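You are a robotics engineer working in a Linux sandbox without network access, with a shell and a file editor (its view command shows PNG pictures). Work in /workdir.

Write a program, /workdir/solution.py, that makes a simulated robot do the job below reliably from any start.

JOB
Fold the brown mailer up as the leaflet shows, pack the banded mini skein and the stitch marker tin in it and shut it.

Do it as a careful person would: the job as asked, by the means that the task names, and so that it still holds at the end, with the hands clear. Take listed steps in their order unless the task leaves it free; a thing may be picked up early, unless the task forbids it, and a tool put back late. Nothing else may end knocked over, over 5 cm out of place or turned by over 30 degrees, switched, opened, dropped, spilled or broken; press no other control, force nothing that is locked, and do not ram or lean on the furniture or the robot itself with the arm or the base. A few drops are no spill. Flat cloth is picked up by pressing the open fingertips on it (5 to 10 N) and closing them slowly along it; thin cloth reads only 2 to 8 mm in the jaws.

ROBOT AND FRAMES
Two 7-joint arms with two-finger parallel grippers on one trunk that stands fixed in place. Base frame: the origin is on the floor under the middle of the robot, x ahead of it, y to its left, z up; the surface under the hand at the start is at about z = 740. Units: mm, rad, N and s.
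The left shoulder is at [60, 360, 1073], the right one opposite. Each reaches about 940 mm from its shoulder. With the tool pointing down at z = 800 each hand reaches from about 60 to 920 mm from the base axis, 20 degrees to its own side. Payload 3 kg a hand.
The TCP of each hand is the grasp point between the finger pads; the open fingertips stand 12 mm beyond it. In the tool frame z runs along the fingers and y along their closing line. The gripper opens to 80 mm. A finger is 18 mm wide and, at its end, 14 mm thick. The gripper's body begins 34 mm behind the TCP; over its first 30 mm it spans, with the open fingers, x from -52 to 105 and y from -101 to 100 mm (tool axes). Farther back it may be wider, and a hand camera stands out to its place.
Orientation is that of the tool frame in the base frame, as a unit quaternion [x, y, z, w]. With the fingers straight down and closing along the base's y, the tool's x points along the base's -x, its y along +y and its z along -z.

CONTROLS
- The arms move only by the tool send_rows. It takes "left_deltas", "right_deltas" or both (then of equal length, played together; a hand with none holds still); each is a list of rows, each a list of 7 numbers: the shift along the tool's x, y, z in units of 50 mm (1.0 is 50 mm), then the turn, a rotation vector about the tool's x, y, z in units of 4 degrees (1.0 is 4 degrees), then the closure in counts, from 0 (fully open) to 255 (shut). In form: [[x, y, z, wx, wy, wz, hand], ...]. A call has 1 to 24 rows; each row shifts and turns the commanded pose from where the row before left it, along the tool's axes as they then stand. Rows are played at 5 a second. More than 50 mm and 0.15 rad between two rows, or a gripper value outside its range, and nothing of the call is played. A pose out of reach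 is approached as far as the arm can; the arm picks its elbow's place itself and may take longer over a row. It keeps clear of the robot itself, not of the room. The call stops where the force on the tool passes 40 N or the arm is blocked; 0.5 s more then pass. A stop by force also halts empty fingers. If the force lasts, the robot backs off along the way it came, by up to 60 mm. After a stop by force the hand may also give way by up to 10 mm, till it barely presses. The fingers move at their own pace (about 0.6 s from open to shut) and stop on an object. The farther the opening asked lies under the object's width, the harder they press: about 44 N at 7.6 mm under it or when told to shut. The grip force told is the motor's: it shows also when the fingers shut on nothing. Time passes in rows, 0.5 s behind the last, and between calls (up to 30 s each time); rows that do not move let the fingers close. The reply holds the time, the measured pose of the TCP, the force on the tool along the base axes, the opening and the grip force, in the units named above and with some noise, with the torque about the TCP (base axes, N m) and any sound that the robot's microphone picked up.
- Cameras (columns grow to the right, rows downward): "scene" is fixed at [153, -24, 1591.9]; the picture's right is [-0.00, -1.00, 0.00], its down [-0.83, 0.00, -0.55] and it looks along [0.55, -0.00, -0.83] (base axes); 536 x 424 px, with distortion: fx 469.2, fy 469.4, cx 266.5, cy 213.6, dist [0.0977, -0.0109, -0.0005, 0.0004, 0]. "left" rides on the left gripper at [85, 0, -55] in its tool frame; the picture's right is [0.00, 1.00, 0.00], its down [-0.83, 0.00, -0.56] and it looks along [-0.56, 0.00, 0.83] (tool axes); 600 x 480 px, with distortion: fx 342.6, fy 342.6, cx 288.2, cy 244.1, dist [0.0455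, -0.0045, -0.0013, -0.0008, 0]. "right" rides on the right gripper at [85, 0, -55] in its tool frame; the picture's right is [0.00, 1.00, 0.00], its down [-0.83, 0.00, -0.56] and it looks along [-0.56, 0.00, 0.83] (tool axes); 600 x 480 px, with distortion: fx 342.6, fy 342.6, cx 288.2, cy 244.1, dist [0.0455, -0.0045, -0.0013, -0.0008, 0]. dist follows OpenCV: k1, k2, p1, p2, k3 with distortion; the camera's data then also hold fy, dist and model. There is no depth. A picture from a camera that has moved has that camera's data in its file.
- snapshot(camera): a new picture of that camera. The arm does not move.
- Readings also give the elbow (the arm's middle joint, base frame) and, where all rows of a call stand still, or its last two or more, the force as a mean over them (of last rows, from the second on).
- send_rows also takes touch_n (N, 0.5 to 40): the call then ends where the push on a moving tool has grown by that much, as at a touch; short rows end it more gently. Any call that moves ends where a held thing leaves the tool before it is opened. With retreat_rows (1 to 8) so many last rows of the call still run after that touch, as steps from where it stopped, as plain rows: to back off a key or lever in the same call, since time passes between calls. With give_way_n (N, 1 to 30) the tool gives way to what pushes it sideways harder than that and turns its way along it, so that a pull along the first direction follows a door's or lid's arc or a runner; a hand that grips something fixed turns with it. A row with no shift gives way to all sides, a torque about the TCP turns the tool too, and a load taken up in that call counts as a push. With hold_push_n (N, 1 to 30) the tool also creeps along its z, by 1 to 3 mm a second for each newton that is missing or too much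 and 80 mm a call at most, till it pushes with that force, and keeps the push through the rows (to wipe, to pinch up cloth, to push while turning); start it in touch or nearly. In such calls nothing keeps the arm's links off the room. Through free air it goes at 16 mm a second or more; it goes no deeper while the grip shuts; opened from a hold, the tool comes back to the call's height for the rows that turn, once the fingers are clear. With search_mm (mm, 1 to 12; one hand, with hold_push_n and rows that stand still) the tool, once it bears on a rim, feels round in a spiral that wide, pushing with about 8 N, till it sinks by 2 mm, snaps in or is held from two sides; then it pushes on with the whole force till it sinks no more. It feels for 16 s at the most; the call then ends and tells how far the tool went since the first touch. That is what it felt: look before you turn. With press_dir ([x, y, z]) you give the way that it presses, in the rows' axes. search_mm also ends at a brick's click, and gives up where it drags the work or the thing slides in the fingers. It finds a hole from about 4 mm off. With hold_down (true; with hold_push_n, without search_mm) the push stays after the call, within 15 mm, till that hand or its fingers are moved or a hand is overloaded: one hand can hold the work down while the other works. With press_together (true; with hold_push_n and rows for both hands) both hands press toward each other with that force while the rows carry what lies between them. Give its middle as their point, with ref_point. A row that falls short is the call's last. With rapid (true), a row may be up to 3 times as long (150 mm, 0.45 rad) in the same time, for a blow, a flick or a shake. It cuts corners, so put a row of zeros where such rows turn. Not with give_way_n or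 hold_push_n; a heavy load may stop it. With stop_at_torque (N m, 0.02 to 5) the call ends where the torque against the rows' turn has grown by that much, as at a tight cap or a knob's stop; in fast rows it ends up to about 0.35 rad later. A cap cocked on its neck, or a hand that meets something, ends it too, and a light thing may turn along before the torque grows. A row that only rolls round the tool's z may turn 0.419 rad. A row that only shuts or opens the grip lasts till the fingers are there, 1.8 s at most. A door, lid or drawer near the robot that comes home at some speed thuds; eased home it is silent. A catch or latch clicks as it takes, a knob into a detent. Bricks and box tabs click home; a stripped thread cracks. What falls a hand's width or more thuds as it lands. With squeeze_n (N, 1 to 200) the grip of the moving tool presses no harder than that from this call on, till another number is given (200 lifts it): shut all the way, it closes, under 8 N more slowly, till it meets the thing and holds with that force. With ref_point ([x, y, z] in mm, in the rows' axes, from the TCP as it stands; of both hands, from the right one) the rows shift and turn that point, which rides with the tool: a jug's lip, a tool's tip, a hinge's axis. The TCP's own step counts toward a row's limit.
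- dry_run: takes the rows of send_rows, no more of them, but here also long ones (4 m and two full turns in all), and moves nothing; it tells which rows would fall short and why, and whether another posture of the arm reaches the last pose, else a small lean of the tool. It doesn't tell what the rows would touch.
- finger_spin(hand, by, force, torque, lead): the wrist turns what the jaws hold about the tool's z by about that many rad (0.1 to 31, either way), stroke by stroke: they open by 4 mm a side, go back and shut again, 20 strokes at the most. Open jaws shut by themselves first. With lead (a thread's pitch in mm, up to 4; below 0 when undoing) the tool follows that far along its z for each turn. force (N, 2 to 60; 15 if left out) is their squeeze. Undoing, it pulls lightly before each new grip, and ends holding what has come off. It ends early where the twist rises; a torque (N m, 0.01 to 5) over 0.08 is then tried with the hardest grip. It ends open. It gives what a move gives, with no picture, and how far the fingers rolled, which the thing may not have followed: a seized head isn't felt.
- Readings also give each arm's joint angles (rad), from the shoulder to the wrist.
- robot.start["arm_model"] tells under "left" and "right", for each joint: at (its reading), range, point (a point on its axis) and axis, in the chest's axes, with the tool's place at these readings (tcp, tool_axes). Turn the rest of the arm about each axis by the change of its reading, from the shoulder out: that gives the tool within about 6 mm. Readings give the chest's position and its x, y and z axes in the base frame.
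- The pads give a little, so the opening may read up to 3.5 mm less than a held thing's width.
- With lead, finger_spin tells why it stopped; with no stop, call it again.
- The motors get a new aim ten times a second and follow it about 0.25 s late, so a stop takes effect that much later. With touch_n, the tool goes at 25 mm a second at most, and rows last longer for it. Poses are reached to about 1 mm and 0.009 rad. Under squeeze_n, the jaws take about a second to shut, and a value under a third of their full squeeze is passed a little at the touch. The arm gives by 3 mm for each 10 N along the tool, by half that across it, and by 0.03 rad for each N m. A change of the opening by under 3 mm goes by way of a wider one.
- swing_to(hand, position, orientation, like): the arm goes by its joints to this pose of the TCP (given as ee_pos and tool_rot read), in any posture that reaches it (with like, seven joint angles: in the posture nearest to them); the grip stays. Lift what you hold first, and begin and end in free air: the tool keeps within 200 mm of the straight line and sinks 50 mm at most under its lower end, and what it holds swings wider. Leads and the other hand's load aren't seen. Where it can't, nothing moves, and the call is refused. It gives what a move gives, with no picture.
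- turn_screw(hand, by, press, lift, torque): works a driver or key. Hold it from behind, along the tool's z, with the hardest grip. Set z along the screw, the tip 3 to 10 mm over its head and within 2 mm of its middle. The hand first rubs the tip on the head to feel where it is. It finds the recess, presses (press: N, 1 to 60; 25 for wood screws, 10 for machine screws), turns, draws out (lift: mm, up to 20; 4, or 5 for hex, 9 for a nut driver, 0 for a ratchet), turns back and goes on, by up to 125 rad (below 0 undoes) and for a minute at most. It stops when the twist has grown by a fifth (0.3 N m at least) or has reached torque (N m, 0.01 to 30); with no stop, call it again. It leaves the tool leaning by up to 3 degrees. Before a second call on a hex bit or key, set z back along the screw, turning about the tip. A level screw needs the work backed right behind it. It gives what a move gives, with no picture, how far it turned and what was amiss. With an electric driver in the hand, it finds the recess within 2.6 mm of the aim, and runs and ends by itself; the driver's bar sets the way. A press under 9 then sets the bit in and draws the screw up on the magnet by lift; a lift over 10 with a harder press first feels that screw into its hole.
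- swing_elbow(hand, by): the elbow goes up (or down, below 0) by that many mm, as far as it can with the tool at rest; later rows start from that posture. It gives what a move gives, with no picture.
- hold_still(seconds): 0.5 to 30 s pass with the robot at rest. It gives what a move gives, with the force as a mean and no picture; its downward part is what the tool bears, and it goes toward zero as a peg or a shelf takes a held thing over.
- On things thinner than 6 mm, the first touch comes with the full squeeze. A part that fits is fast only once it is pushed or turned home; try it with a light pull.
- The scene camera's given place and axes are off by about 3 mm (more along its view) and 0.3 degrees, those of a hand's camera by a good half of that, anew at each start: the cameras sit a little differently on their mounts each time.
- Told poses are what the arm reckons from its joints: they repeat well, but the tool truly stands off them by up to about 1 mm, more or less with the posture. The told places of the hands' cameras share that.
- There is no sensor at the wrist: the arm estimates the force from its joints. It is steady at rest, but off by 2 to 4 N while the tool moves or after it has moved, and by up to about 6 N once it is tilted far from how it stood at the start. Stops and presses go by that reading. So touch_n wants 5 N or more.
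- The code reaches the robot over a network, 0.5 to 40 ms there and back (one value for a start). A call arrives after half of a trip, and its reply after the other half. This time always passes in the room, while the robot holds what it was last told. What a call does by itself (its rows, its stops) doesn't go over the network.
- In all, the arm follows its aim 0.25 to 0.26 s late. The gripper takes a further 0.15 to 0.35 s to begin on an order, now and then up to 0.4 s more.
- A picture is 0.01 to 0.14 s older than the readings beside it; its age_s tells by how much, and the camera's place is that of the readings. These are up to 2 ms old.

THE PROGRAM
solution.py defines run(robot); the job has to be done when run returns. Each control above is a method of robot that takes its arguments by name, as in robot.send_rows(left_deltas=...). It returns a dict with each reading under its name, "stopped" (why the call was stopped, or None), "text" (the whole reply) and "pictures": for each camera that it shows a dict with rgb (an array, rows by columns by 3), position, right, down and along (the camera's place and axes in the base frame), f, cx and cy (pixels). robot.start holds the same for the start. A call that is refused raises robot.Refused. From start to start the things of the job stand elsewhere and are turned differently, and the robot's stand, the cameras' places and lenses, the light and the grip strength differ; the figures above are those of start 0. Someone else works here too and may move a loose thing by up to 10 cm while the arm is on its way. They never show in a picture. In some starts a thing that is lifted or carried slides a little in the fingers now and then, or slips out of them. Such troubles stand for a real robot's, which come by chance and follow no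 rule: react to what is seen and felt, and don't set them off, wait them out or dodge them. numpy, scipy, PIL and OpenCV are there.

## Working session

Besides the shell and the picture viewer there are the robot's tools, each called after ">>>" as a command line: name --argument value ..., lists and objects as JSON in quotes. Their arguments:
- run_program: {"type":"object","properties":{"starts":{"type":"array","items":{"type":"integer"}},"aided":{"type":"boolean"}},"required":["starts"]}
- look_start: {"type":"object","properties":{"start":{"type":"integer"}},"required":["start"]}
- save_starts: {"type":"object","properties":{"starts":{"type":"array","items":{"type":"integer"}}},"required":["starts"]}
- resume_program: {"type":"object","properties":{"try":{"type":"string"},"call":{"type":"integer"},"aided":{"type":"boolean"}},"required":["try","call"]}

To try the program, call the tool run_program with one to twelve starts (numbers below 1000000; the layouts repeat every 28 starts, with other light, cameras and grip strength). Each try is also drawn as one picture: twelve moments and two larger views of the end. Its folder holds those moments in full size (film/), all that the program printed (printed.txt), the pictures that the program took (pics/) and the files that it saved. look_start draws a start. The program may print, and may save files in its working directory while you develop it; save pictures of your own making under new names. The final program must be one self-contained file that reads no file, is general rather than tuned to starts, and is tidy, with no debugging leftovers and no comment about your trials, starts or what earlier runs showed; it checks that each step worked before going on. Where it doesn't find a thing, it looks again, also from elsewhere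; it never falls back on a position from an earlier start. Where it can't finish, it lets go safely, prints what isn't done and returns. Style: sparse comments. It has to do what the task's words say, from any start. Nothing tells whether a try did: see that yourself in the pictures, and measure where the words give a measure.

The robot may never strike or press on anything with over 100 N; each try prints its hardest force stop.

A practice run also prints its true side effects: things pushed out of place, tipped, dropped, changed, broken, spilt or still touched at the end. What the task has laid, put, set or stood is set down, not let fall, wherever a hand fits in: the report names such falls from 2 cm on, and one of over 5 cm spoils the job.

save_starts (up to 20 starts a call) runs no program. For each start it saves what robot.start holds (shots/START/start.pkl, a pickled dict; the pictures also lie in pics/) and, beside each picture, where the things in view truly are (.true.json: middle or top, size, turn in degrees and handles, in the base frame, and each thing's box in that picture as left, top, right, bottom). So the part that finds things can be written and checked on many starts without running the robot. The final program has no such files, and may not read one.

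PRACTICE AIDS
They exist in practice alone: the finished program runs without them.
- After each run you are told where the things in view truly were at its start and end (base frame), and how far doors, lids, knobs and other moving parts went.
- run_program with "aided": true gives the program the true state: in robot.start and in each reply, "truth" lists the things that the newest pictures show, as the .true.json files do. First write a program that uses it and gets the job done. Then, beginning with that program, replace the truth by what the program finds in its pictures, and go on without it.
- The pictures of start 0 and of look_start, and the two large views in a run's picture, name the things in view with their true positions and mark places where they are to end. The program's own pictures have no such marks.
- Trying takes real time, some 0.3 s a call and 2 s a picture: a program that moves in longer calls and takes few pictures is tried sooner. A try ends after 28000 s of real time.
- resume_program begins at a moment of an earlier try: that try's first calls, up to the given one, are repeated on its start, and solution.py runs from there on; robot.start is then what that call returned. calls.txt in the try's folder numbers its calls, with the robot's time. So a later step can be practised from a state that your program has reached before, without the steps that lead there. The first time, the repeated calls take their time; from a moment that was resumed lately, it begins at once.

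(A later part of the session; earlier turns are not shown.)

View /workdir/dev/check_106.png

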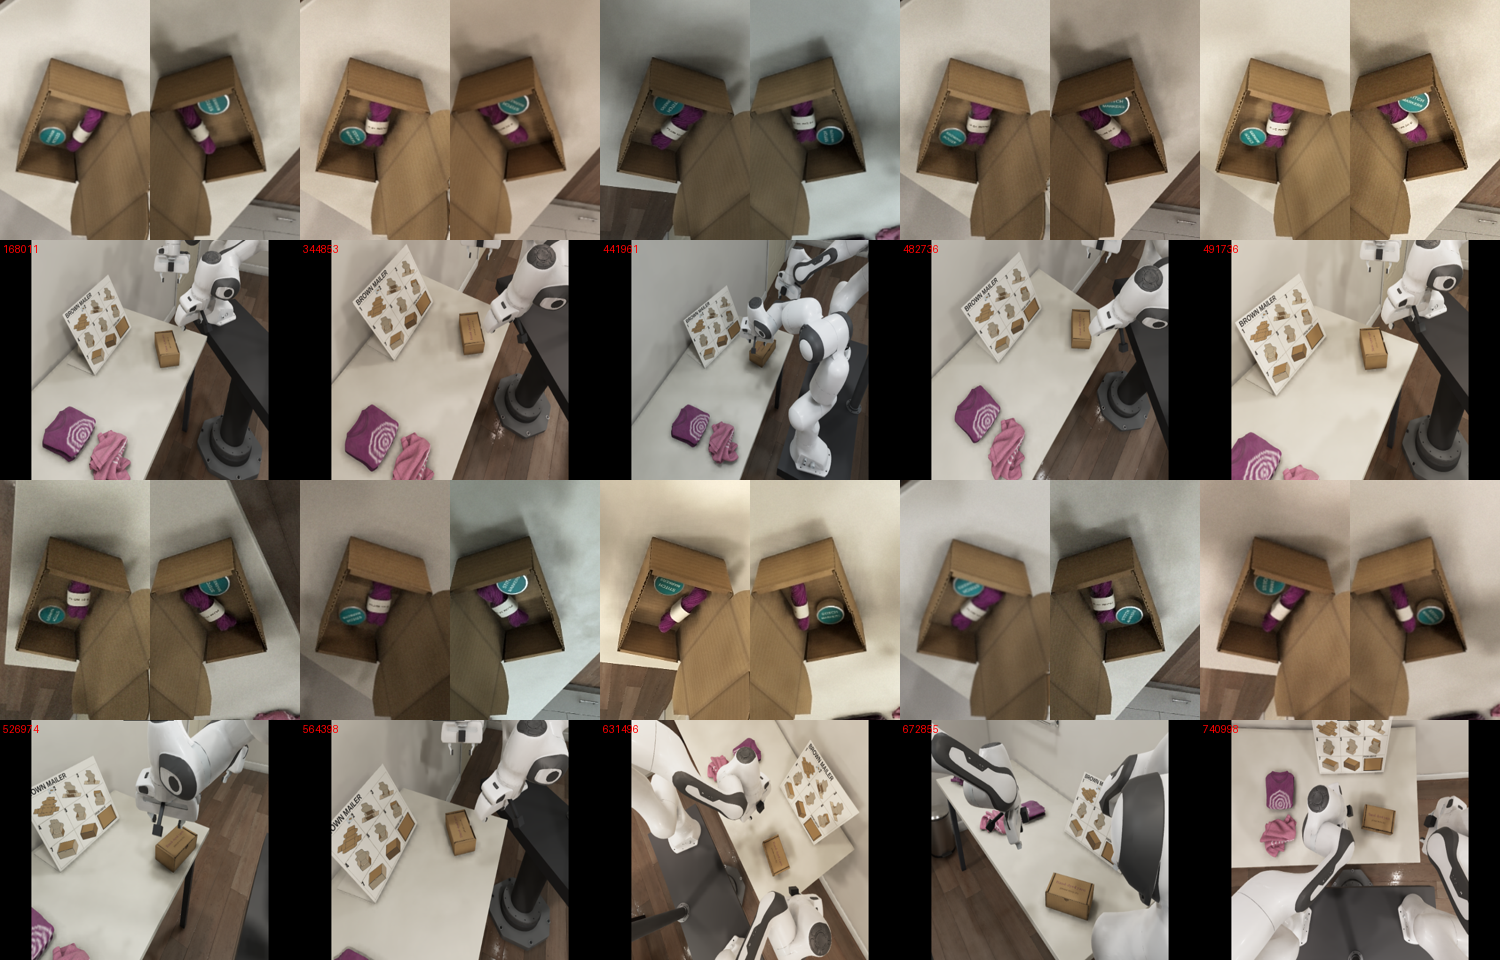

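>>> run_program --starts '[766853,51482,937823,822212,925085,893250,575283,918956,29313,296714,468243,889820]'

```text
start 766853: the program ran to its end; ended at 799 s after 398 calls; force stops 1, the hardest at 40 N; side effects: none; picture: runs/107_start766853/film.png
truly, at the start (base frame, mm): brown mailer middle [562.0, -142.0, 741.0], turned -156.0 degrees; banded mini skein middle [847.0, 32.0, 752.0], turned -63.0 degrees; brown mailer inside top [564.0, -146.0, 743.0], turned -156.0 degrees; stitch marker tin middle [314.0, -255.0, 749.0], turned 8.0 degrees; brown mailer right lid wing middle [536.0, -344.0, 741.0], turned to 0.0 degrees (shut 90.0, open 0.0); brown mailer right back ear middle [494.0, -267.0, 741.0], turned to 0.0 degrees (shut 90.0, open 0.0); brown mailer right wall top middle [413.0, -210.0, 741.0], turned to 0.0 degrees (shut 90.0, open 0.0); brown mailer right inner wall middle [380.0, -225.0, 741.0], turned to 0.0 degrees (shut 90.0, open 0.0); brown mailer lid middle [633.0, -300.0, 741.0], turned to -0.0 degrees (shut 90.0, open 0.0); brown mailer right outer wall middle [446.0, -194.0, 741.0], turned to -0.0 degrees (shut 90.0, open 0.0); brown mailer back wall middle [598.0, -222.0, 741.0], turned to -0.0 degrees (shut 90.0, open 0.0); brown mailer tuck flap middle [667.0, -375.0, 741.0], turned to -0.0 degrees (shut 90.0, open 0.0); brown mailer right front ear middle [423.0, -111.0, 741.0], turned to -0.0 degrees (shut 90.0, open 0.0); brown mailer left lid wing middle [731.0, -256.0, 741.0], turned to 0.0 degrees (shut 90.0, open 0.0); brown mailer left back ear middle [701.0, -174.0, 741.0], turned to 0.0 degrees (shut 90.0, open 0.0)
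truly, at the end (base frame, mm): brown mailer right wall top middle [474.0, -241.0, 809.0], turned to 88.4 degrees (shut 90.0, open 0.0); brown mailer left wall top middle [509.0, -64.0, 809.0], turned to 89.9 degrees (shut 90.0, open 0.0); brown mailer right lid wing middle [480.0, -232.0, 782.0], turned to 92.4 degrees (shut 90.0, open 0.0); brown mailer right outer wall middle [474.0, -244.0, 775.0], turned to 89.6 degrees (shut 90.0, open 0.0); brown mailer right inner wall middle [475.0, -237.0, 776.0], turned to 90.9 degrees (shut 90.0, open 0.0); brown mailer left lid wing middle [511.0, -74.0, 782.0], turned to 92.8 degrees (shut 90.0, open 0.0); brown mailer left outer wall middle [510.0, -60.0, 775.0], turned to 89.6 degrees (shut 90.0, open 0.0); brown mailer left inner wall middle [509.0, -67.0, 776.0], turned to 89.5 degrees (shut 90.0, open 0.0); brown mailer lid middle [495.0, -153.0, 807.0], turned to 93.0 degrees (shut 90.0, open 0.0); brown mailer tuck flap middle [443.0, -142.0, 775.0], turned to 86.4 degrees (shut 90.0, open 0.0); brown mailer front wall middle [439.0, -142.0, 775.0], turned to 89.6 degrees (shut 90.0, open 0.0); brown mailer back wall middle [545.0, -163.0, 775.0], turned to 88.8 degrees (shut 90.0, open 0.0)
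truly, parts that move: brown mailer right lid wing turns from 90 (shut) to 0 (open) degrees: 0 at the start, -1.4 to 159 on the way, 92.4 at the end; brown mailer right back ear turns from 90 (shut) to 0 (open) degrees: 0 at the start, 0 to 140.5 on the way, 89.5 at the end; brown mailer right wall top turns from 90 (shut) to 0 (open) degrees: 0 at the start, -3.9 to 90 on the way, 88.4 at the end; brown mailer right inner wall turns from 90 (shut) to 0 (open) degrees: 0 at the start, 0 to 128.6 on the way, 90.9 at the end; brown mailer lid turns from 90 (shut) to 0 (open) degrees: -0 at the start, -14.5 to 93 on the way, 93 at the end; brown mailer right outer wall turns from 90 (shut) to 0 (open) degrees: -0 at the start, -0 to 90.6 on the way, 89.6 at the end; brown mailer back wall turns from 90 (shut) to 0 (open) degrees: -0 at the start, -0 to 133.5 on the way, 88.8 at the end; brown mailer tuck flap turns from 90 (shut) to 0 (open) degrees: -0 at the start, -10.6 to 114.3 on the way, 86.4 at the end
Hitch: the tin was moved
Hitch: the tin was moved
The mailer is folded, packed and shut.

start 51482: the program ran to its end; ended at 783 s after 389 calls; force stops 0; side effects: banded mini skein was let fall 3 cm into its place; picture: runs/107_start51482/film.png
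truly, at the start (base frame, mm): brown mailer middle [407.0, -76.0, 741.0], turned -114.0 degrees; banded mini skein middle [643.0, 253.0, 752.0], turned -144.0 degrees; brown mailer inside top [411.0, -77.0, 743.0], turned -114.0 degrees; stitch marker tin middle [433.0, -323.0, 749.0], turned -76.0 degrees; brown mailer left inner wall middle [489.0, 107.0, 741.0], turned to 0.0 degrees (shut 90.0, open 0.0); brown mailer left wall top middle [474.0, 74.0, 741.0], turned to 0.0 degrees (shut 90.0, open 0.0); brown mailer right lid wing middle [521.0, -244.0, 741.0], turned to 0.0 degrees (shut 90.0, open 0.0); brown mailer right back ear middle [439.0, -215.0, 741.0], turned to 0.0 degrees (shut 90.0, open 0.0); brown mailer left outer wall middle [459.0, 40.0, 741.0], turned to -0.0 degrees (shut 90.0, open 0.0); brown mailer left back ear middle [532.0, -7.0, 741.0], turned to 0.0 degrees (shut 90.0, open 0.0); brown mailer right wall top middle [340.0, -225.0, 741.0], turned to 0.0 degrees (shut 90.0, open 0.0); brown mailer right outer wall middle [355.0, -192.0, 741.0], turned to -0.0 degrees (shut 90.0, open 0.0); brown mailer right inner wall middle [325.0, -258.0, 741.0], turned to 0.0 degrees (shut 90.0, open 0.0); brown mailer left front ear middle [375.0, 63.0, 741.0], turned to -0.0 degrees (shut 90.0, open 0.0); brown mailer lid middle [565.0, -147.0, 741.0], turned to -0.0 degrees (shut 90.0, open 0.0); brown mailer back wall middle [487.0, -112.0, 741.0], turned to -0.0 degrees (shut 90.0, open 0.0)
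truly, at the end (base frame, mm): brown mailer right wall top middle [480.0, -242.0, 809.0], turned to 89.5 degrees (shut 90.0, open 0.0); brown mailer left wall top middle [513.0, -65.0, 809.0], turned to 89.6 degrees (shut 90.0, open 0.0); brown mailer right lid wing middle [485.0, -234.0, 782.0], turned to 92.8 degrees (shut 90.0, open 0.0); brown mailer right outer wall middle [480.0, -246.0, 775.0], turned to 89.6 degrees (shut 90.0, open 0.0); brown mailer right inner wall middle [481.0, -239.0, 776.0], turned to 89.9 degrees (shut 90.0, open 0.0); brown mailer left lid wing middle [514.0, -74.0, 782.0], turned to 92.3 degrees (shut 90.0, open 0.0); brown mailer left outer wall middle [513.0, -61.0, 775.0], turned to 89.6 degrees (shut 90.0, open 0.0); brown mailer left inner wall middle [512.0, -69.0, 776.0], turned to 89.8 degrees (shut 90.0, open 0.0); brown mailer lid middle [499.0, -154.0, 806.0], turned to 92.8 degrees (shut 90.0, open 0.0); brown mailer front wall middle [443.0, -144.0, 775.0], turned to 89.7 degrees (shut 90.0, open 0.0); brown mailer tuck flap middle [447.0, -145.0, 774.0], turned to 86.7 degrees (shut 90.0, open 0.0); brown mailer back wall middle [550.0, -163.0, 775.0], turned to 89.4 degrees (shut 90.0, open 0.0); mailer leaflet middle [852.0, 14.0, 873.0], turned -88.0 degrees
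truly, parts that move: brown mailer left inner wall turns from 90 (shut) to 0 (open) degrees: 0 at the start, 0 to 116.5 on the way, 89.8 at the end; brown mailer left wall top turns from 90 (shut) to 0 (open) degrees: 0 at the start, -4.1 to 95.1 on the way, 89.6 at the end; brown mailer right lid wing turns from 90 (shut) to 0 (open) degrees: 0 at the start, -1.2 to 158.5 on the way, 92.8 at the end; brown mailer right back ear turns from 90 (shut) to 0 (open) degrees: 0 at the start, -0.6 to 140.5 on the way, 89.5 at the end; brown mailer left outer wall turns from 90 (shut) to 0 (open) degrees: -0 at the start, -0 to 90.5 on the way, 89.6 at the end; brown mailer left back ear turns from 90 (shut) to 0 (open) degrees: 0 at the start, -0.6 to 140.9 on the way, 89.5 at the end; brown mailer right wall top turns from 90 (shut) to 0 (open) degrees: 0 at the start, -4 to 91 on the way, 89.5 at the end; brown mailer right outer wall turns from 90 (shut) to 0 (open) degrees: -0 at the start, -0 to 90.5 on the way, 89.6 at the end
Hitch: the tin was moved
The mailer is folded, packed and shut.

start 937823: the program ran to its end; ended at 785 s after 388 calls; force stops 1, the hardest at 40 N; side effects: none; picture: runs/107_start937823/film.png
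truly, at the start (base frame, mm): brown mailer middle [560.0, -138.0, 741.0], turned -46.0 degrees; banded mini skein middle [636.0, 141.0, 752.0], turned -55.0 degrees; brown mailer inside top [563.0, -135.0, 743.0], turned -46.0 degrees; stitch marker tin middle [349.0, -221.0, 749.0], turned 142.0 degrees; brown mailer left lid wing middle [610.0, 60.0, 741.0], turned to 0.0 degrees (shut 90.0, open 0.0); brown mailer left back ear middle [542.0, 4.0, 741.0], turned to 0.0 degrees (shut 90.0, open 0.0); brown mailer front wall middle [498.0, -199.0, 741.0], turned to 0.0 degrees (shut 90.0, open 0.0); brown mailer right front ear middle [578.0, -279.0, 741.0], turned to -0.0 degrees (shut 90.0, open 0.0); brown mailer left front ear middle [419.0, -116.0, 741.0], turned to -0.0 degrees (shut 90.0, open 0.0); brown mailer lid middle [684.0, -17.0, 741.0], turned to -0.0 degrees (shut 90.0, open 0.0); brown mailer left wall top middle [446.0, -20.0, 741.0], turned to -0.0 degrees (shut 90.0, open 0.0); brown mailer left inner wall middle [421.0, 6.0, 741.0], turned to -0.0 degrees (shut 90.0, open 0.0); brown mailer tuck flap middle [743.0, 41.0, 741.0], turned to -0.0 degrees (shut 90.0, open 0.0); brown mailer left outer wall middle [472.0, -47.0, 741.0], turned to -0.0 degrees (shut 90.0, open 0.0); brown mailer back wall middle [623.0, -77.0, 741.0], turned to -0.0 degrees (shut 90.0, open 0.0); brown mailer right outer wall middle [649.0, -229.0, 741.0], turned to -0.0 degrees (shut 90.0, open 0.0)
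truly, at the end (base frame, mm): brown mailer middle [499.0, -154.0, 741.0], turned -101.0 degrees; brown mailer right wall top middle [481.0, -242.0, 809.0], turned to 90.2 degrees (shut 90.0, open 0.0); brown mailer left wall top middle [516.0, -65.0, 809.0], turned to 88.7 degrees (shut 90.0, open 0.0); brown mailer right lid wing middle [485.0, -233.0, 782.0], turned to 92.8 degrees (shut 90.0, open 0.0); brown mailer right outer wall middle [481.0, -245.0, 775.0], turned to 89.6 degrees (shut 90.0, open 0.0); brown mailer right inner wall middle [482.0, -238.0, 776.0], turned to 89.2 degrees (shut 90.0, open 0.0); brown mailer left lid wing middle [516.0, -74.0, 782.0], turned to 91.8 degrees (shut 90.0, open 0.0); brown mailer left outer wall middle [516.0, -62.0, 775.0], turned to 89.6 degrees (shut 90.0, open 0.0); brown mailer left inner wall middle [515.0, -69.0, 776.0], turned to 90.7 degrees (shut 90.0, open 0.0); brown mailer lid middle [500.0, -154.0, 807.0], turned to 91.3 degrees (shut 90.0, open 0.0); brown mailer tuck flap middle [448.0, -144.0, 775.0], turned to 88.3 degrees (shut 90.0, open 0.0); brown mailer front wall middle [445.0, -143.0, 775.0], turned to 89.7 degrees (shut 90.0, open 0.0); brown mailer back wall middle [551.0, -164.0, 775.0], turned to 90.4 degrees (shut 90.0, open 0.0)
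truly, parts that move: brown mailer left lid wing turns from 90 (shut) to 0 (open) degrees: 0 at the start, 0 to 161 on the way, 91.8 at the end; brown mailer left back ear turns from 90 (shut) to 0 (open) degrees: 0 at the start, -0.4 to 142.2 on the way, 89.5 at the end; brown mailer front wall turns from 90 (shut) to 0 (open) degrees: 0 at the start, 0 to 151.1 on the way, 89.7 at the end; brown mailer right front ear turns from 90 (shut) to 0 (open) degrees: -0 at the start, -38.8 to 156 on the way, 89.5 at the end; brown mailer left front ear turns from 90 (shut) to 0 (open) degrees: -0 at the start, -38.8 to 158.3 on the way, 89.5 at the end; brown mailer lid turns from 90 (shut) to 0 (open) degrees: -0 at the start, -15.9 to 91.3 on the way, 91.3 at the end; brown mailer left wall top turns from 90 (shut) to 0 (open) degrees: -0 at the start, -4.2 to 90.1 on the way, 88.7 at the end; brown mailer left inner wall turns from 90 (shut) to 0 (open) degrees: -0 at the start, -0 to 128 on the way, 90.7 at the end
Hitch: the skein was moved
The mailer is folded, packed and shut.

start 822212: the program ran to its end; ended at 835 s after 418 calls; force stops 1, the hardest at 40 N; side effects: none; picture: runs/107_start822212/film.png
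truly, at the start (base frame, mm): brown mailer middle [605.0, 14.0, 741.0], turned -133.0 degrees; banded mini skein middle [871.0, 212.0, 752.0], turned -46.0 degrees; brown mailer inside top [608.0, 11.0, 743.0], turned -133.0 degrees; stitch marker tin middle [367.0, -235.0, 749.0], turned 20.0 degrees; brown mailer right lid wing middle [659.0, -183.0, 741.0], turned to 0.0 degrees (shut 90.0, open 0.0); brown mailer left front ear middle [620.0, 156.0, 741.0], turned to -0.0 degrees (shut 90.0, open 0.0); brown mailer right back ear middle [590.0, -128.0, 741.0], turned to 0.0 degrees (shut 90.0, open 0.0); brown mailer lid middle [732.0, -105.0, 741.0], turned to -0.0 degrees (shut 90.0, open 0.0); brown mailer left inner wall middle [741.0, 160.0, 741.0], turned to 0.0 degrees (shut 90.0, open 0.0); brown mailer tuck flap middle [792.0, -161.0, 741.0], turned to -0.0 degrees (shut 90.0, open 0.0); brown mailer left wall top middle [717.0, 133.0, 741.0], turned to 0.0 degrees (shut 90.0, open 0.0); brown mailer back wall middle [669.0, -46.0, 741.0], turned to -0.0 degrees (shut 90.0, open 0.0); brown mailer left outer wall middle [691.0, 106.0, 741.0], turned to -0.0 degrees (shut 90.0, open 0.0); brown mailer right outer wall middle [518.0, -79.0, 741.0], turned to -0.0 degrees (shut 90.0, open 0.0); brown mailer right wall top middle [493.0, -106.0, 741.0], turned to 0.0 degrees (shut 90.0, open 0.0); brown mailer right inner wall middle [468.0, -133.0, 741.0], turned to 0.0 degrees (shut 90.0, open 0.0)
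truly, at the end (base frame, mm): brown mailer right wall top middle [479.0, -241.0, 809.0], turned to 88.6 degrees (shut 90.0, open 0.0); brown mailer left wall top middle [506.0, -62.0, 809.0], turned to 88.3 degrees (shut 90.0, open 0.0); brown mailer right lid wing middle [483.0, -232.0, 782.0], turned to 92.7 degrees (shut 90.0, open 0.0); brown mailer right outer wall middle [478.0, -244.0, 775.0], turned to 89.6 degrees (shut 90.0, open 0.0); brown mailer left lid wing middle [508.0, -71.0, 782.0], turned to 89.1 degrees (shut 90.0, open 0.0); brown mailer right inner wall middle [479.0, -237.0, 776.0], turned to 90.8 degrees (shut 90.0, open 0.0); brown mailer left outer wall middle [506.0, -59.0, 775.0], turned to 89.6 degrees (shut 90.0, open 0.0); brown mailer left inner wall middle [505.0, -66.0, 776.0], turned to 91.0 degrees (shut 90.0, open 0.0); brown mailer lid middle [495.0, -152.0, 807.0], turned to 92.4 degrees (shut 90.0, open 0.0); brown mailer tuck flap middle [442.0, -144.0, 775.0], turned to 87.1 degrees (shut 90.0, open 0.0); brown mailer front wall middle [439.0, -144.0, 775.0], turned to 89.6 degrees (shut 90.0, open 0.0); brown mailer back wall middle [546.0, -160.0, 775.0], turned to 89.3 degrees (shut 90.0, open 0.0)
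truly, parts that move: brown mailer right lid wing turns from 90 (shut) to 0 (open) degrees: 0 at the start, -1 to 159.1 on the way, 92.7 at the end; brown mailer left front ear turns from 90 (shut) to 0 (open) degrees: -0 at the start, -44.1 to 159.9 on the way, 89.5 at the end; brown mailer right back ear turns from 90 (shut) to 0 (open) degrees: 0 at the start, 0 to 141.3 on the way, 89.5 at the end; brown mailer lid turns from 90 (shut) to 0 (open) degrees: -0 at the start, -16 to 92.4 on the way, 92.4 at the end; brown mailer left inner wall turns from 90 (shut) to 0 (open) degrees: 0 at the start, 0 to 128.9 on the way, 91 at the end; brown mailer tuck flap turns from 90 (shut) to 0 (open) degrees: -0 at the start, -10.2 to 116.5 on the way, 87.1 at the end; brown mailer left wall top turns from 90 (shut) to 0 (open) degrees: 0 at the start, -4 to 89.7 on the way, 88.3 at the end; brown mailer back wall turns from 90 (shut) to 0 (open) degrees: -0 at the start, -0.1 to 134.1 on the way, 89.3 at the end
Hitch: the tin is not in the fingers
Hitch: the tin was moved
The mailer is folded, packed and shut.

start 925085: the program ran to its end; ended at 777 s after 373 calls; force stops 0; side effects: none; picture: runs/107_start925085/film.png
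truly, at the start (base frame, mm): brown mailer middle [448.0, 319.0, 741.0], turned -60.0 degrees; banded mini skein middle [392.0, 657.0, 752.0], turned 38.0 degrees; brown mailer inside top [452.0, 321.0, 743.0], turned -60.0 degrees; stitch marker tin middle [613.0, 5.0, 749.0], turned 104.0 degrees; brown mailer right inner wall middle [549.0, 146.0, 741.0], turned to 0.0 degrees (shut 90.0, open 0.0); brown mailer right front ear middle [431.0, 177.0, 741.0], turned to -0.0 degrees (shut 90.0, open 0.0); brown mailer right wall top middle [531.0, 177.0, 741.0], turned to 0.0 degrees (shut 90.0, open 0.0); brown mailer right outer wall middle [512.0, 209.0, 741.0], turned to -0.0 degrees (shut 90.0, open 0.0); brown mailer left outer wall middle [384.0, 429.0, 741.0], turned to -0.0 degrees (shut 90.0, open 0.0); brown mailer left wall top middle [366.0, 461.0, 741.0], turned to 0.0 degrees (shut 90.0, open 0.0); brown mailer left back ear middle [466.0, 461.0, 741.0], turned to 0.0 degrees (shut 90.0, open 0.0); brown mailer left inner wall middle [348.0, 492.0, 741.0], turned to 0.0 degrees (shut 90.0, open 0.0); brown mailer left front ear middle [317.0, 374.0, 741.0], turned to -0.0 degrees (shut 90.0, open 0.0); brown mailer right back ear middle [580.0, 264.0, 741.0], turned to 0.0 degrees (shut 90.0, open 0.0); brown mailer back wall middle [524.0, 363.0, 741.0], turned to -0.0 degrees (shut 90.0, open 0.0); brown mailer front wall middle [373.0, 275.0, 741.0], turned to 0.0 degrees (shut 90.0, open 0.0)
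truly, at the end (base frame, mm): brown mailer left wall top middle [474.0, 263.0, 809.0], turned to 90.0 degrees (shut 90.0, open 0.0); brown mailer right wall top middle [509.0, 86.0, 809.0], turned to 90.2 degrees (shut 90.0, open 0.0); brown mailer left lid wing middle [479.0, 255.0, 782.0], turned to 91.6 degrees (shut 90.0, open 0.0); brown mailer left outer wall middle [473.0, 266.0, 775.0], turned to 89.6 degrees (shut 90.0, open 0.0); brown mailer right front ear middle [479.0, 80.0, 774.0], turned to 89.5 degrees (shut 90.0, open 0.0); brown mailer left inner wall middle [474.0, 259.0, 776.0], turned to 89.4 degrees (shut 90.0, open 0.0); brown mailer right lid wing middle [511.0, 94.0, 782.0], turned to 89.8 degrees (shut 90.0, open 0.0); brown mailer right outer wall middle [510.0, 82.0, 775.0], turned to 89.6 degrees (shut 90.0, open 0.0); brown mailer right inner wall middle [509.0, 89.0, 776.0], turned to 89.2 degrees (shut 90.0, open 0.0); brown mailer lid middle [494.0, 175.0, 807.0], turned to 92.7 degrees (shut 90.0, open 0.0); brown mailer tuck flap middle [442.0, 164.0, 775.0], turned to 86.7 degrees (shut 90.0, open 0.0); brown mailer front wall middle [438.0, 163.0, 775.0], turned to 88.6 degrees (shut 90.0, open 0.0); brown mailer back wall middle [545.0, 185.0, 775.0], turned to 89.3 degrees (shut 90.0, open 0.0)
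truly, parts that move: brown mailer right inner wall turns from 90 (shut) to 0 (open) degrees: 0 at the start, 0 to 103.2 on the way, 89.2 at the end; brown mailer right front ear turns from 90 (shut) to 0 (open) degrees: -0 at the start, -32.1 to 159.1 on the way, 89.5 at the end; brown mailer right wall top turns from 90 (shut) to 0 (open) degrees: 0 at the start, -4 to 98.4 on the way, 90.2 at the end; brown mailer right outer wall turns from 90 (shut) to 0 (open) degrees: -0 at the start, -0 to 90.5 on the way, 89.6 at the end; brown mailer left outer wall turns from 90 (shut) to 0 (open) degrees: -0 at the start, -0 to 90.9 on the way, 89.6 at the end; brown mailer left wall top turns from 90 (shut) to 0 (open) degrees: 0 at the start, -4 to 93.1 on the way, 90 at the end; brown mailer left back ear turns from 90 (shut) to 0 (open) degrees: 0 at the start, -2.7 to 140 on the way, 89.5 at the end; brown mailer left inner wall turns from 90 (shut) to 0 (open) degrees: 0 at the start, -0.8 to 109.5 on the way, 89.4 at the end
The mailer is folded, packed and shut.

start 893250: the program ran to its end; ended at 777 s after 370 calls; force stops 0; side effects: none; picture: runs/107_start893250/film.png
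truly, at the start (base frame, mm): brown mailer middle [532.0, 30.0, 741.0], turned -29.0 degrees; banded mini skein middle [449.0, 350.0, 752.0], turned 85.0 degrees; brown mailer inside top [534.0, 33.0, 743.0], turned -29.0 degrees; stitch marker tin middle [475.0, -300.0, 749.0], turned 66.0 degrees; brown mailer left lid wing middle [521.0, 233.0, 741.0], turned to 0.0 degrees (shut 90.0, open 0.0); brown mailer left back ear middle [473.0, 160.0, 741.0], turned to 0.0 degrees (shut 90.0, open 0.0); brown mailer right front ear middle [590.0, -101.0, 741.0], turned to -0.0 degrees (shut 90.0, open 0.0); brown mailer lid middle [615.0, 182.0, 741.0], turned to -0.0 degrees (shut 90.0, open 0.0); brown mailer back wall middle [574.0, 107.0, 741.0], turned to -0.0 degrees (shut 90.0, open 0.0); brown mailer front wall middle [490.0, -47.0, 741.0], turned to 0.0 degrees (shut 90.0, open 0.0); brown mailer tuck flap middle [655.0, 254.0, 741.0], turned to -0.0 degrees (shut 90.0, open 0.0); brown mailer left outer wall middle [420.0, 91.0, 741.0], turned to -0.0 degrees (shut 90.0, open 0.0); brown mailer left wall top middle [388.0, 108.0, 741.0], turned to -0.0 degrees (shut 90.0, open 0.0); brown mailer right outer wall middle [643.0, -31.0, 741.0], turned to -0.0 degrees (shut 90.0, open 0.0); brown mailer right wall top middle [675.0, -49.0, 741.0], turned to 0.0 degrees (shut 90.0, open 0.0); brown mailer left inner wall middle [356.0, 126.0, 741.0], turned to 0.0 degrees (shut 90.0, open 0.0)
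truly, at the end (base frame, mm): brown mailer right wall top middle [479.0, -220.0, 809.0], turned to 88.9 degrees (shut 90.0, open 0.0); brown mailer left wall top middle [513.0, -43.0, 809.0], turned to 89.5 degrees (shut 90.0, open 0.0); brown mailer right lid wing middle [483.0, -211.0, 782.0], turned to 94.0 degrees (shut 90.0, open 0.0); brown mailer right outer wall middle [478.0, -224.0, 775.0], turned to 89.6 degrees (shut 90.0, open 0.0); brown mailer right inner wall middle [480.0, -217.0, 776.0], turned to 90.4 degrees (shut 90.0, open 0.0); brown mailer left lid wing middle [513.0, -52.0, 782.0], turned to 92.1 degrees (shut 90.0, open 0.0); brown mailer left outer wall middle [513.0, -40.0, 775.0], turned to 89.6 degrees (shut 90.0, open 0.0); brown mailer left inner wall middle [512.0, -47.0, 776.0], turned to 89.9 degrees (shut 90.0, open 0.0); brown mailer lid middle [497.0, -132.0, 807.0], turned to 91.9 degrees (shut 90.0, open 0.0); brown mailer front wall middle [443.0, -122.0, 775.0], turned to 90.1 degrees (shut 90.0, open 0.0); brown mailer tuck flap middle [446.0, -122.0, 775.0], turned to 87.7 degrees (shut 90.0, open 0.0); brown mailer back wall middle [549.0, -142.0, 775.0], turned to 90.2 degrees (shut 90.0, open 0.0)
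truly, parts that move: brown mailer left lid wing turns from 90 (shut) to 0 (open) degrees: 0 at the start, 0 to 157.4 on the way, 92.1 at the end; brown mailer left back ear turns from 90 (shut) to 0 (open) degrees: 0 at the start, 0 to 143 on the way, 89.5 at the end; brown mailer right front ear turns from 90 (shut) to 0 (open) degrees: -0 at the start, -44.8 to 154.3 on the way, 89.5 at the end; brown mailer lid turns from 90 (shut) to 0 (open) degrees: -0 at the start, -14.7 to 91.9 on the way, 91.9 at the end; brown mailer back wall turns from 90 (shut) to 0 (open) degrees: -0 at the start, -0 to 133.7 on the way, 90.2 at the end; brown mailer front wall turns from 90 (shut) to 0 (open) degrees: 0 at the start, 0 to 152.5 on the way, 90.1 at the end; brown mailer tuck flap turns from 90 (shut) to 0 (open) degrees: -0 at the start, -9.5 to 116.9 on the way, 87.7 at the end; brown mailer left outer wall turns from 90 (shut) to 0 (open) degrees: -0 at the start, -0 to 90.4 on the way, 89.6 at the end
The mailer is folded, packed and shut.

start 575283: the program ran to its end; ended at 742 s after 361 calls; force stops 0; side effects: none; picture: runs/107_start575283/film.png
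truly, at the start (base frame, mm): brown mailer middle [509.0, 68.0, 741.0], turned -83.0 degrees; banded mini skein middle [630.0, 311.0, 752.0], turned 154.0 degrees; brown mailer inside top [513.0, 68.0, 743.0], turned -83.0 degrees; brown mailer left inner wall middle [486.0, 267.0, 741.0], turned to 0.0 degrees (shut 90.0, open 0.0); brown mailer left wall top middle [490.0, 231.0, 741.0], turned to 0.0 degrees (shut 90.0, open 0.0); brown mailer left outer wall middle [494.0, 194.0, 741.0], turned to -0.0 degrees (shut 90.0, open 0.0); brown mailer left front ear middle [410.0, 171.0, 741.0], turned to -0.0 degrees (shut 90.0, open 0.0); brown mailer right inner wall middle [532.0, -131.0, 741.0], turned to 0.0 degrees (shut 90.0, open 0.0); brown mailer left back ear middle [582.0, 191.0, 741.0], turned to 0.0 degrees (shut 90.0, open 0.0); brown mailer right wall top middle [528.0, -95.0, 741.0], turned to 0.0 degrees (shut 90.0, open 0.0); brown mailer right back ear middle [607.0, -35.0, 741.0], turned to 0.0 degrees (shut 90.0, open 0.0); brown mailer right lid wing middle [693.0, -18.0, 741.0], turned to 0.0 degrees (shut 90.0, open 0.0); brown mailer right outer wall middle [523.0, -58.0, 741.0], turned to -0.0 degrees (shut 90.0, open 0.0); pink toddler t-shirt middle [480.0, 523.0, 762.0], its own corners (two of the hem, then the upper outer ends) [[536.0, 568.0, 756.0], [533.0, 537.0, 741.0], [477.0, 551.0, 741.0], [534.0, 419.0, 741.0]], the middle of its top edge [445.0, 507.0, 744.0], 23% lying open; brown mailer front wall middle [422.0, 58.0, 741.0], turned to 0.0 degrees (shut 90.0, open 0.0); mailer leaflet middle [912.0, -7.0, 873.0], turned -91.0 degrees
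truly, at the end (base frame, mm): brown mailer right wall top middle [479.0, -201.0, 809.0], turned to 90.1 degrees (shut 90.0, open 0.0); brown mailer left wall top middle [518.0, -25.0, 809.0], turned to 88.1 degrees (shut 90.0, open 0.0); brown mailer right lid wing middle [483.0, -193.0, 782.0], turned to 92.9 degrees (shut 90.0, open 0.0); brown mailer right outer wall middle [478.0, -205.0, 775.0], turned to 89.6 degrees (shut 90.0, open 0.0); brown mailer right inner wall middle [480.0, -198.0, 776.0], turned to 89.3 degrees (shut 90.0, open 0.0); brown mailer left lid wing middle [518.0, -35.0, 782.0], turned to 92.8 degrees (shut 90.0, open 0.0); brown mailer left outer wall middle [519.0, -22.0, 775.0], turned to 89.6 degrees (shut 90.0, open 0.0); brown mailer left inner wall middle [517.0, -29.0, 776.0], turned to 91.3 degrees (shut 90.0, open 0.0); brown mailer lid middle [499.0, -114.0, 807.0], turned to 91.7 degrees (shut 90.0, open 0.0); brown mailer front wall middle [446.0, -102.0, 775.0], turned to 89.8 degrees (shut 90.0, open 0.0); brown mailer tuck flap middle [449.0, -102.0, 775.0], turned to 87.9 degrees (shut 90.0, open 0.0); brown mailer back wall middle [551.0, -125.0, 775.0], turned to 90.4 degrees (shut 90.0, open 0.0)
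truly, parts that move: brown mailer left inner wall turns from 90 (shut) to 0 (open) degrees: 0 at the start, 0 to 127.1 on the way, 91.3 at the end; brown mailer left wall top turns from 90 (shut) to 0 (open) degrees: 0 at the start, -4.1 to 89.5 on the way, 88.1 at the end; brown mailer left outer wall turns from 90 (shut) to 0 (open) degrees: -0 at the start, -0 to 90.5 on the way, 89.6 at the end; brown mailer left front ear turns from 90 (shut) to 0 (open) degrees: -0 at the start, -42.6 to 159 on the way, 89.5 at the end; brown mailer right inner wall turns from 90 (shut) to 0 (open) degrees: 0 at the start, 0 to 108.4 on the way, 89.3 at the end; brown mailer left back ear turns from 90 (shut) to 0 (open) degrees: 0 at the start, 0 to 141 on the way, 89.5 at the end; brown mailer right wall top turns from 90 (shut) to 0 (open) degrees: 0 at the start, -4 to 95.9 on the way, 90.1 at the end; brown mailer right back ear turns from 90 (shut) to 0 (open) degrees: 0 at the start, 0 to 138.5 on the way, 89.5 at the end
The mailer is folded, packed and shut.

start 918956: the program ran to its end; ended at 788 s after 386 calls; force stops 0; side effects: banded mini skein was let fall 3 cm into its place; picture: runs/107_start918956/film.png
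truly, at the start (base frame, mm): brown mailer middle [547.0, -104.0, 741.0], turned -166.0 degrees; banded mini skein middle [827.0, 85.0, 752.0], turned -93.0 degrees; brown mailer inside top [548.0, -108.0, 743.0], turned -166.0 degrees; stitch marker tin middle [316.0, -321.0, 749.0], turned -131.0 degrees; brown mailer left front ear middle [636.0, 8.0, 741.0], turned to -0.0 degrees (shut 90.0, open 0.0); brown mailer front wall middle [525.0, -19.0, 741.0], turned to 0.0 degrees (shut 90.0, open 0.0); brown mailer left outer wall middle [670.0, -72.0, 741.0], turned to -0.0 degrees (shut 90.0, open 0.0); brown mailer tuck flap middle [610.0, -352.0, 741.0], turned to -0.0 degrees (shut 90.0, open 0.0); brown mailer left wall top middle [705.0, -63.0, 741.0], turned to 0.0 degrees (shut 90.0, open 0.0); brown mailer right lid wing middle [486.0, -298.0, 741.0], turned to 0.0 degrees (shut 90.0, open 0.0); brown mailer left inner wall middle [741.0, -54.0, 741.0], turned to 0.0 degrees (shut 90.0, open 0.0); brown mailer lid middle [590.0, -272.0, 741.0], turned to -0.0 degrees (shut 90.0, open 0.0); brown mailer right front ear middle [415.0, -49.0, 741.0], turned to -0.0 degrees (shut 90.0, open 0.0); brown mailer right back ear middle [458.0, -215.0, 741.0], turned to 0.0 degrees (shut 90.0, open 0.0); brown mailer left back ear middle [678.0, -159.0, 741.0], turned to 0.0 degrees (shut 90.0, open 0.0); brown mailer back wall middle [568.0, -189.0, 741.0], turned to -0.0 degrees (shut 90.0, open 0.0)
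truly, at the end (base frame, mm): brown mailer right wall top middle [474.0, -243.0, 809.0], turned to 89.0 degrees (shut 90.0, open 0.0); brown mailer left wall top middle [506.0, -65.0, 809.0], turned to 88.4 degrees (shut 90.0, open 0.0); brown mailer right lid wing middle [479.0, -234.0, 782.0], turned to 93.3 degrees (shut 90.0, open 0.0); brown mailer right outer wall middle [473.0, -246.0, 775.0], turned to 89.6 degrees (shut 90.0, open 0.0); brown mailer right inner wall middle [475.0, -239.0, 776.0], turned to 90.4 degrees (shut 90.0, open 0.0); brown mailer left lid wing middle [508.0, -75.0, 782.0], turned to 92.7 degrees (shut 90.0, open 0.0); brown mailer left outer wall middle [507.0, -62.0, 775.0], turned to 89.6 degrees (shut 90.0, open 0.0); brown mailer left inner wall middle [506.0, -69.0, 776.0], turned to 91.0 degrees (shut 90.0, open 0.0); brown mailer lid middle [492.0, -155.0, 807.0], turned to 92.7 degrees (shut 90.0, open 0.0); brown mailer front wall middle [437.0, -145.0, 775.0], turned to 89.9 degrees (shut 90.0, open 0.0); brown mailer tuck flap middle [440.0, -145.0, 775.0], turned to 86.8 degrees (shut 90.0, open 0.0); brown mailer back wall middle [544.0, -164.0, 775.0], turned to 89.4 degrees (shut 90.0, open 0.0)
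truly, parts that move: brown mailer left front ear turns from 90 (shut) to 0 (open) degrees: -0 at the start, -28 to 158.8 on the way, 89.5 at the end; brown mailer front wall turns from 90 (shut) to 0 (open) degrees: 0 at the start, -0.3 to 148.5 on the way, 89.9 at the end; brown mailer left outer wall turns from 90 (shut) to 0 (open) degrees: -0 at the start, -0 to 90.5 on the way, 89.6 at the end; brown mailer tuck flap turns from 90 (shut) to 0 (open) degrees: -0 at the start, -10.7 to 115.1 on the way, 86.8 at the end; brown mailer left wall top turns from 90 (shut) to 0 (open) degrees: 0 at the start, -4 to 89.8 on the way, 88.4 at the end; brown mailer right lid wing turns from 90 (shut) to 0 (open) degrees: 0 at the start, -0.9 to 158.6 on the way, 93.3 at the end; brown mailer left inner wall turns from 90 (shut) to 0 (open) degrees: 0 at the start, 0 to 128 on the way, 91 at the end; brown mailer lid turns from 90 (shut) to 0 (open) degrees: -0 at the start, -17.2 to 92.7 on the way, 92.7 at the end
The mailer is folded, packed and shut.

start 29313: the program ran to its end; ended at 747 s after 361 calls; force stops 0; side effects: none; picture: runs/107_start29313/film.png
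truly, at the start (base frame, mm): brown mailer middle [642.0, 58.0, 741.0], turned -165.0 degrees; banded mini skein middle [840.0, 354.0, 752.0], turned 66.0 degrees; brown mailer inside top [643.0, 54.0, 743.0], turned -165.0 degrees; stitch marker tin middle [535.0, -246.0, 749.0], turned 104.0 degrees; brown mailer right lid wing middle [584.0, -137.0, 741.0], turned to 0.0 degrees (shut 90.0, open 0.0); brown mailer right back ear middle [554.0, -55.0, 741.0], turned to 0.0 degrees (shut 90.0, open 0.0); brown mailer right inner wall middle [449.0, 6.0, 741.0], turned to 0.0 degrees (shut 90.0, open 0.0); brown mailer right wall top middle [484.0, 15.0, 741.0], turned to 0.0 degrees (shut 90.0, open 0.0); brown mailer lid middle [687.0, -110.0, 741.0], turned to -0.0 degrees (shut 90.0, open 0.0); brown mailer right outer wall middle [519.0, 25.0, 741.0], turned to -0.0 degrees (shut 90.0, open 0.0); brown mailer tuck flap middle [708.0, -189.0, 741.0], turned to -0.0 degrees (shut 90.0, open 0.0); brown mailer back wall middle [665.0, -27.0, 741.0], turned to -0.0 degrees (shut 90.0, open 0.0); brown mailer right front ear middle [510.0, 112.0, 741.0], turned to -0.0 degrees (shut 90.0, open 0.0); brown mailer left lid wing middle [790.0, -82.0, 741.0], turned to 0.0 degrees (shut 90.0, open 0.0); brown mailer left back ear middle [774.0, 4.0, 741.0], turned to 0.0 degrees (shut 90.0, open 0.0); brown mailer front wall middle [619.0, 142.0, 741.0], turned to 0.0 degrees (shut 90.0, open 0.0)
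truly, at the end (base frame, mm): brown mailer right wall top middle [476.0, -141.0, 809.0], turned to 90.0 degrees (shut 90.0, open 0.0); brown mailer left wall top middle [508.0, 36.0, 809.0], turned to 89.8 degrees (shut 90.0, open 0.0); brown mailer right lid wing middle [482.0, -133.0, 782.0], turned to 92.1 degrees (shut 90.0, open 0.0); brown mailer right outer wall middle [475.0, -145.0, 775.0], turned to 89.6 degrees (shut 90.0, open 0.0); brown mailer right inner wall middle [476.0, -138.0, 776.0], turned to 89.4 degrees (shut 90.0, open 0.0); brown mailer left outer wall middle [509.0, 39.0, 775.0], turned to 89.6 degrees (shut 90.0, open 0.0); brown mailer left lid wing middle [511.0, 26.0, 782.0], turned to 93.4 degrees (shut 90.0, open 0.0); brown mailer left inner wall middle [508.0, 32.0, 776.0], turned to 89.6 degrees (shut 90.0, open 0.0); brown mailer lid middle [495.0, -53.0, 807.0], turned to 93.4 degrees (shut 90.0, open 0.0); brown mailer tuck flap middle [443.0, -44.0, 775.0], turned to 85.9 degrees (shut 90.0, open 0.0); brown mailer front wall middle [439.0, -43.0, 775.0], turned to 89.8 degrees (shut 90.0, open 0.0); brown mailer back wall middle [546.0, -63.0, 775.0], turned to 88.4 degrees (shut 90.0, open 0.0)
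truly, parts that move: brown mailer right lid wing turns from 90 (shut) to 0 (open) degrees: 0 at the start, -1 to 157.2 on the way, 92.1 at the end; brown mailer right back ear turns from 90 (shut) to 0 (open) degrees: 0 at the start, 0 to 137.6 on the way, 89.5 at the end; brown mailer right inner wall turns from 90 (shut) to 0 (open) degrees: 0 at the start, 0 to 108.7 on the way, 89.4 at the end; brown mailer right wall top turns from 90 (shut) to 0 (open) degrees: 0 at the start, -3.9 to 95.4 on the way, 90 at the end; brown mailer lid turns from 90 (shut) to 0 (open) degrees: -0 at the start, -13.7 to 93.4 on the way, 93.4 at the end; brown mailer right outer wall turns from 90 (shut) to 0 (open) degrees: -0 at the start, -0 to 91 on the way, 89.6 at the end; brown mailer tuck flap turns from 90 (shut) to 0 (open) degrees: -0 at the start, -10.3 to 114.7 on the way, 85.9 at the end; brown mailer back wall turns from 90 (shut) to 0 (open) degrees: -0 at the start, -0 to 132.5 on the way, 88.4 at the end
The mailer is folded, packed and shut.

start 296714: the program ran to its end; ended at 829 s after 403 calls; force stops 0; side effects: banded mini skein was let fall 2 cm into its place; picture: runs/107_start296714/film.png
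truly, at the start (base frame, mm): brown mailer middle [510.0, -36.0, 741.0], turned -33.0 degrees; banded mini skein middle [556.0, 307.0, 752.0], turned 177.0 degrees; brown mailer inside top [512.0, -33.0, 743.0], turned -33.0 degrees; stitch marker tin middle [433.0, -315.0, 749.0], turned -133.0 degrees; brown mailer left lid wing middle [515.0, 167.0, 741.0], turned to 0.0 degrees (shut 90.0, open 0.0); brown mailer lid middle [604.0, 109.0, 741.0], turned to -0.0 degrees (shut 90.0, open 0.0); brown mailer tuck flap middle [649.0, 178.0, 741.0], turned to -0.0 degrees (shut 90.0, open 0.0); brown mailer left back ear middle [461.0, 98.0, 741.0], turned to 0.0 degrees (shut 90.0, open 0.0); brown mailer back wall middle [558.0, 37.0, 741.0], turned to -0.0 degrees (shut 90.0, open 0.0); brown mailer right lid wing middle [694.0, 51.0, 741.0], turned to 0.0 degrees (shut 90.0, open 0.0); brown mailer left outer wall middle [403.0, 33.0, 741.0], turned to -0.0 degrees (shut 90.0, open 0.0); brown mailer right back ear middle [652.0, -26.0, 741.0], turned to 0.0 degrees (shut 90.0, open 0.0); brown mailer left wall top middle [373.0, 53.0, 741.0], turned to 0.0 degrees (shut 90.0, open 0.0); brown mailer right front ear middle [559.0, -170.0, 741.0], turned to -0.0 degrees (shut 90.0, open 0.0); brown mailer left inner wall middle [342.0, 72.0, 741.0], turned to 0.0 degrees (shut 90.0, open 0.0); brown mailer front wall middle [463.0, -109.0, 741.0], turned to 0.0 degrees (shut 90.0, open 0.0)
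truly, at the end (base frame, mm): brown mailer right wall top middle [495.0, -244.0, 809.0], turned to 88.6 degrees (shut 90.0, open 0.0); brown mailer left wall top middle [523.0, -66.0, 809.0], turned to 90.2 degrees (shut 90.0, open 0.0); brown mailer right front ear middle [464.0, -239.0, 774.0], turned to 89.5 degrees (shut 90.0, open 0.0); brown mailer right lid wing middle [499.0, -235.0, 783.0], turned to 92.4 degrees (shut 90.0, open 0.0); brown mailer left front ear middle [492.0, -61.0, 774.0], turned to 89.5 degrees (shut 90.0, open 0.0); brown mailer right outer wall middle [494.0, -247.0, 775.0], turned to 89.6 degrees (shut 90.0, open 0.0); brown mailer right inner wall middle [495.0, -240.0, 776.0], turned to 90.8 degrees (shut 90.0, open 0.0); brown mailer left lid wing middle [525.0, -75.0, 783.0], turned to 92.3 degrees (shut 90.0, open 0.0); brown mailer left outer wall middle [524.0, -62.0, 775.0], turned to 89.6 degrees (shut 90.0, open 0.0); brown mailer left inner wall middle [522.0, -70.0, 776.0], turned to 89.2 degrees (shut 90.0, open 0.0); brown mailer lid middle [512.0, -155.0, 807.0], turned to 92.1 degrees (shut 90.0, open 0.0); brown mailer tuck flap middle [459.0, -147.0, 776.0], turned to 87.3 degrees (shut 90.0, open 0.0); brown mailer front wall middle [455.0, -146.0, 775.0], turned to 88.4 degrees (shut 90.0, open 0.0); brown mailer back wall middle [563.0, -163.0, 775.0], turned to 89.1 degrees (shut 90.0, open 0.0); mailer leaflet middle [864.0, -15.0, 873.0], turned -91.0 degrees
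truly, parts that move: brown mailer left lid wing turns from 90 (shut) to 0 (open) degrees: 0 at the start, 0 to 157.7 on the way, 92.3 at the end; brown mailer lid turns from 90 (shut) to 0 (open) degrees: -0 at the start, -14.2 to 92.1 on the way, 92.1 at the end; brown mailer tuck flap turns from 90 (shut) to 0 (open) degrees: -0 at the start, -9.5 to 114.5 on the way, 87.3 at the end; brown mailer left back ear turns from 90 (shut) to 0 (open) degrees: 0 at the start, 0 to 138.8 on the way, 89.5 at the end; brown mailer back wall turns from 90 (shut) to 0 (open) degrees: -0 at the start, -0.2 to 133.6 on the way, 89.1 at the end; brown mailer right lid wing turns from 90 (shut) to 0 (open) degrees: 0 at the start, -0.7 to 158.4 on the way, 92.4 at the end; brown mailer left outer wall turns from 90 (shut) to 0 (open) degrees: -0 at the start, -0 to 90.4 on the way, 89.6 at the end; brown mailer right back ear turns from 90 (shut) to 0 (open) degrees: 0 at the start, 0 to 142.2 on the way, 89.5 at the end
The mailer is folded, packed and shut.

start 468243: the program ran to its end; ended at 749 s after 368 calls; force stops 0; side effects: banded mini skein was let fall 3 cm into its place; picture: runs/107_start468243/film.png
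truly, at the start (base frame, mm): brown mailer middle [535.0, -109.0, 741.0], turned -112.0 degrees; banded mini skein middle [793.0, 150.0, 752.0], turned 133.0 degrees; brown mailer inside top [539.0, -110.0, 743.0], turned -112.0 degrees; stitch marker tin middle [324.0, -184.0, 749.0], turned -124.0 degrees; brown mailer left inner wall middle [609.0, 77.0, 741.0], turned to 0.0 degrees (shut 90.0, open 0.0); brown mailer left wall top middle [596.0, 43.0, 741.0], turned to 0.0 degrees (shut 90.0, open 0.0); brown mailer right inner wall middle [461.0, -295.0, 741.0], turned to 0.0 degrees (shut 90.0, open 0.0); brown mailer left outer wall middle [582.0, 9.0, 741.0], turned to -0.0 degrees (shut 90.0, open 0.0); brown mailer right wall top middle [475.0, -261.0, 741.0], turned to 0.0 degrees (shut 90.0, open 0.0); brown mailer right back ear middle [573.0, -246.0, 741.0], turned to 0.0 degrees (shut 90.0, open 0.0); brown mailer left front ear middle [497.0, 29.0, 741.0], turned to -0.0 degrees (shut 90.0, open 0.0); brown mailer right outer wall middle [488.0, -227.0, 741.0], turned to -0.0 degrees (shut 90.0, open 0.0); brown mailer right lid wing middle [657.0, -272.0, 741.0], turned to 0.0 degrees (shut 90.0, open 0.0); brown mailer left back ear middle [657.0, -35.0, 741.0], turned to 0.0 degrees (shut 90.0, open 0.0); brown mailer right front ear middle [413.0, -183.0, 741.0], turned to -0.0 degrees (shut 90.0, open 0.0); brown mailer back wall middle [617.0, -141.0, 741.0], turned to -0.0 degrees (shut 90.0, open 0.0)
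truly, at the end (base frame, mm): brown mailer right wall top middle [476.0, -240.0, 809.0], turned to 88.3 degrees (shut 90.0, open 0.0); brown mailer left wall top middle [506.0, -62.0, 809.0], turned to 89.6 degrees (shut 90.0, open 0.0); brown mailer right front ear middle [445.0, -235.0, 775.0], turned to 89.5 degrees (shut 90.0, open 0.0); brown mailer right lid wing middle [482.0, -232.0, 782.0], turned to 92.6 degrees (shut 90.0, open 0.0); brown mailer left front ear middle [475.0, -57.0, 775.0], turned to 89.5 degrees (shut 90.0, open 0.0); brown mailer right outer wall middle [476.0, -244.0, 775.0], turned to 89.6 degrees (shut 90.0, open 0.0); brown mailer right inner wall middle [477.0, -237.0, 776.0], turned to 91.1 degrees (shut 90.0, open 0.0); brown mailer left lid wing middle [509.0, -72.0, 782.0], turned to 91.5 degrees (shut 90.0, open 0.0); brown mailer left outer wall middle [507.0, -59.0, 775.0], turned to 89.6 degrees (shut 90.0, open 0.0); brown mailer left inner wall middle [505.0, -66.0, 776.0], turned to 89.8 degrees (shut 90.0, open 0.0); brown mailer lid middle [494.0, -152.0, 807.0], turned to 93.3 degrees (shut 90.0, open 0.0); brown mailer tuck flap middle [442.0, -143.0, 775.0], turned to 86.0 degrees (shut 90.0, open 0.0); brown mailer front wall middle [436.0, -142.0, 775.0], turned to 87.6 degrees (shut 90.0, open 0.0); brown mailer back wall middle [545.0, -160.0, 775.0], turned to 88.4 degrees (shut 90.0, open 0.0)
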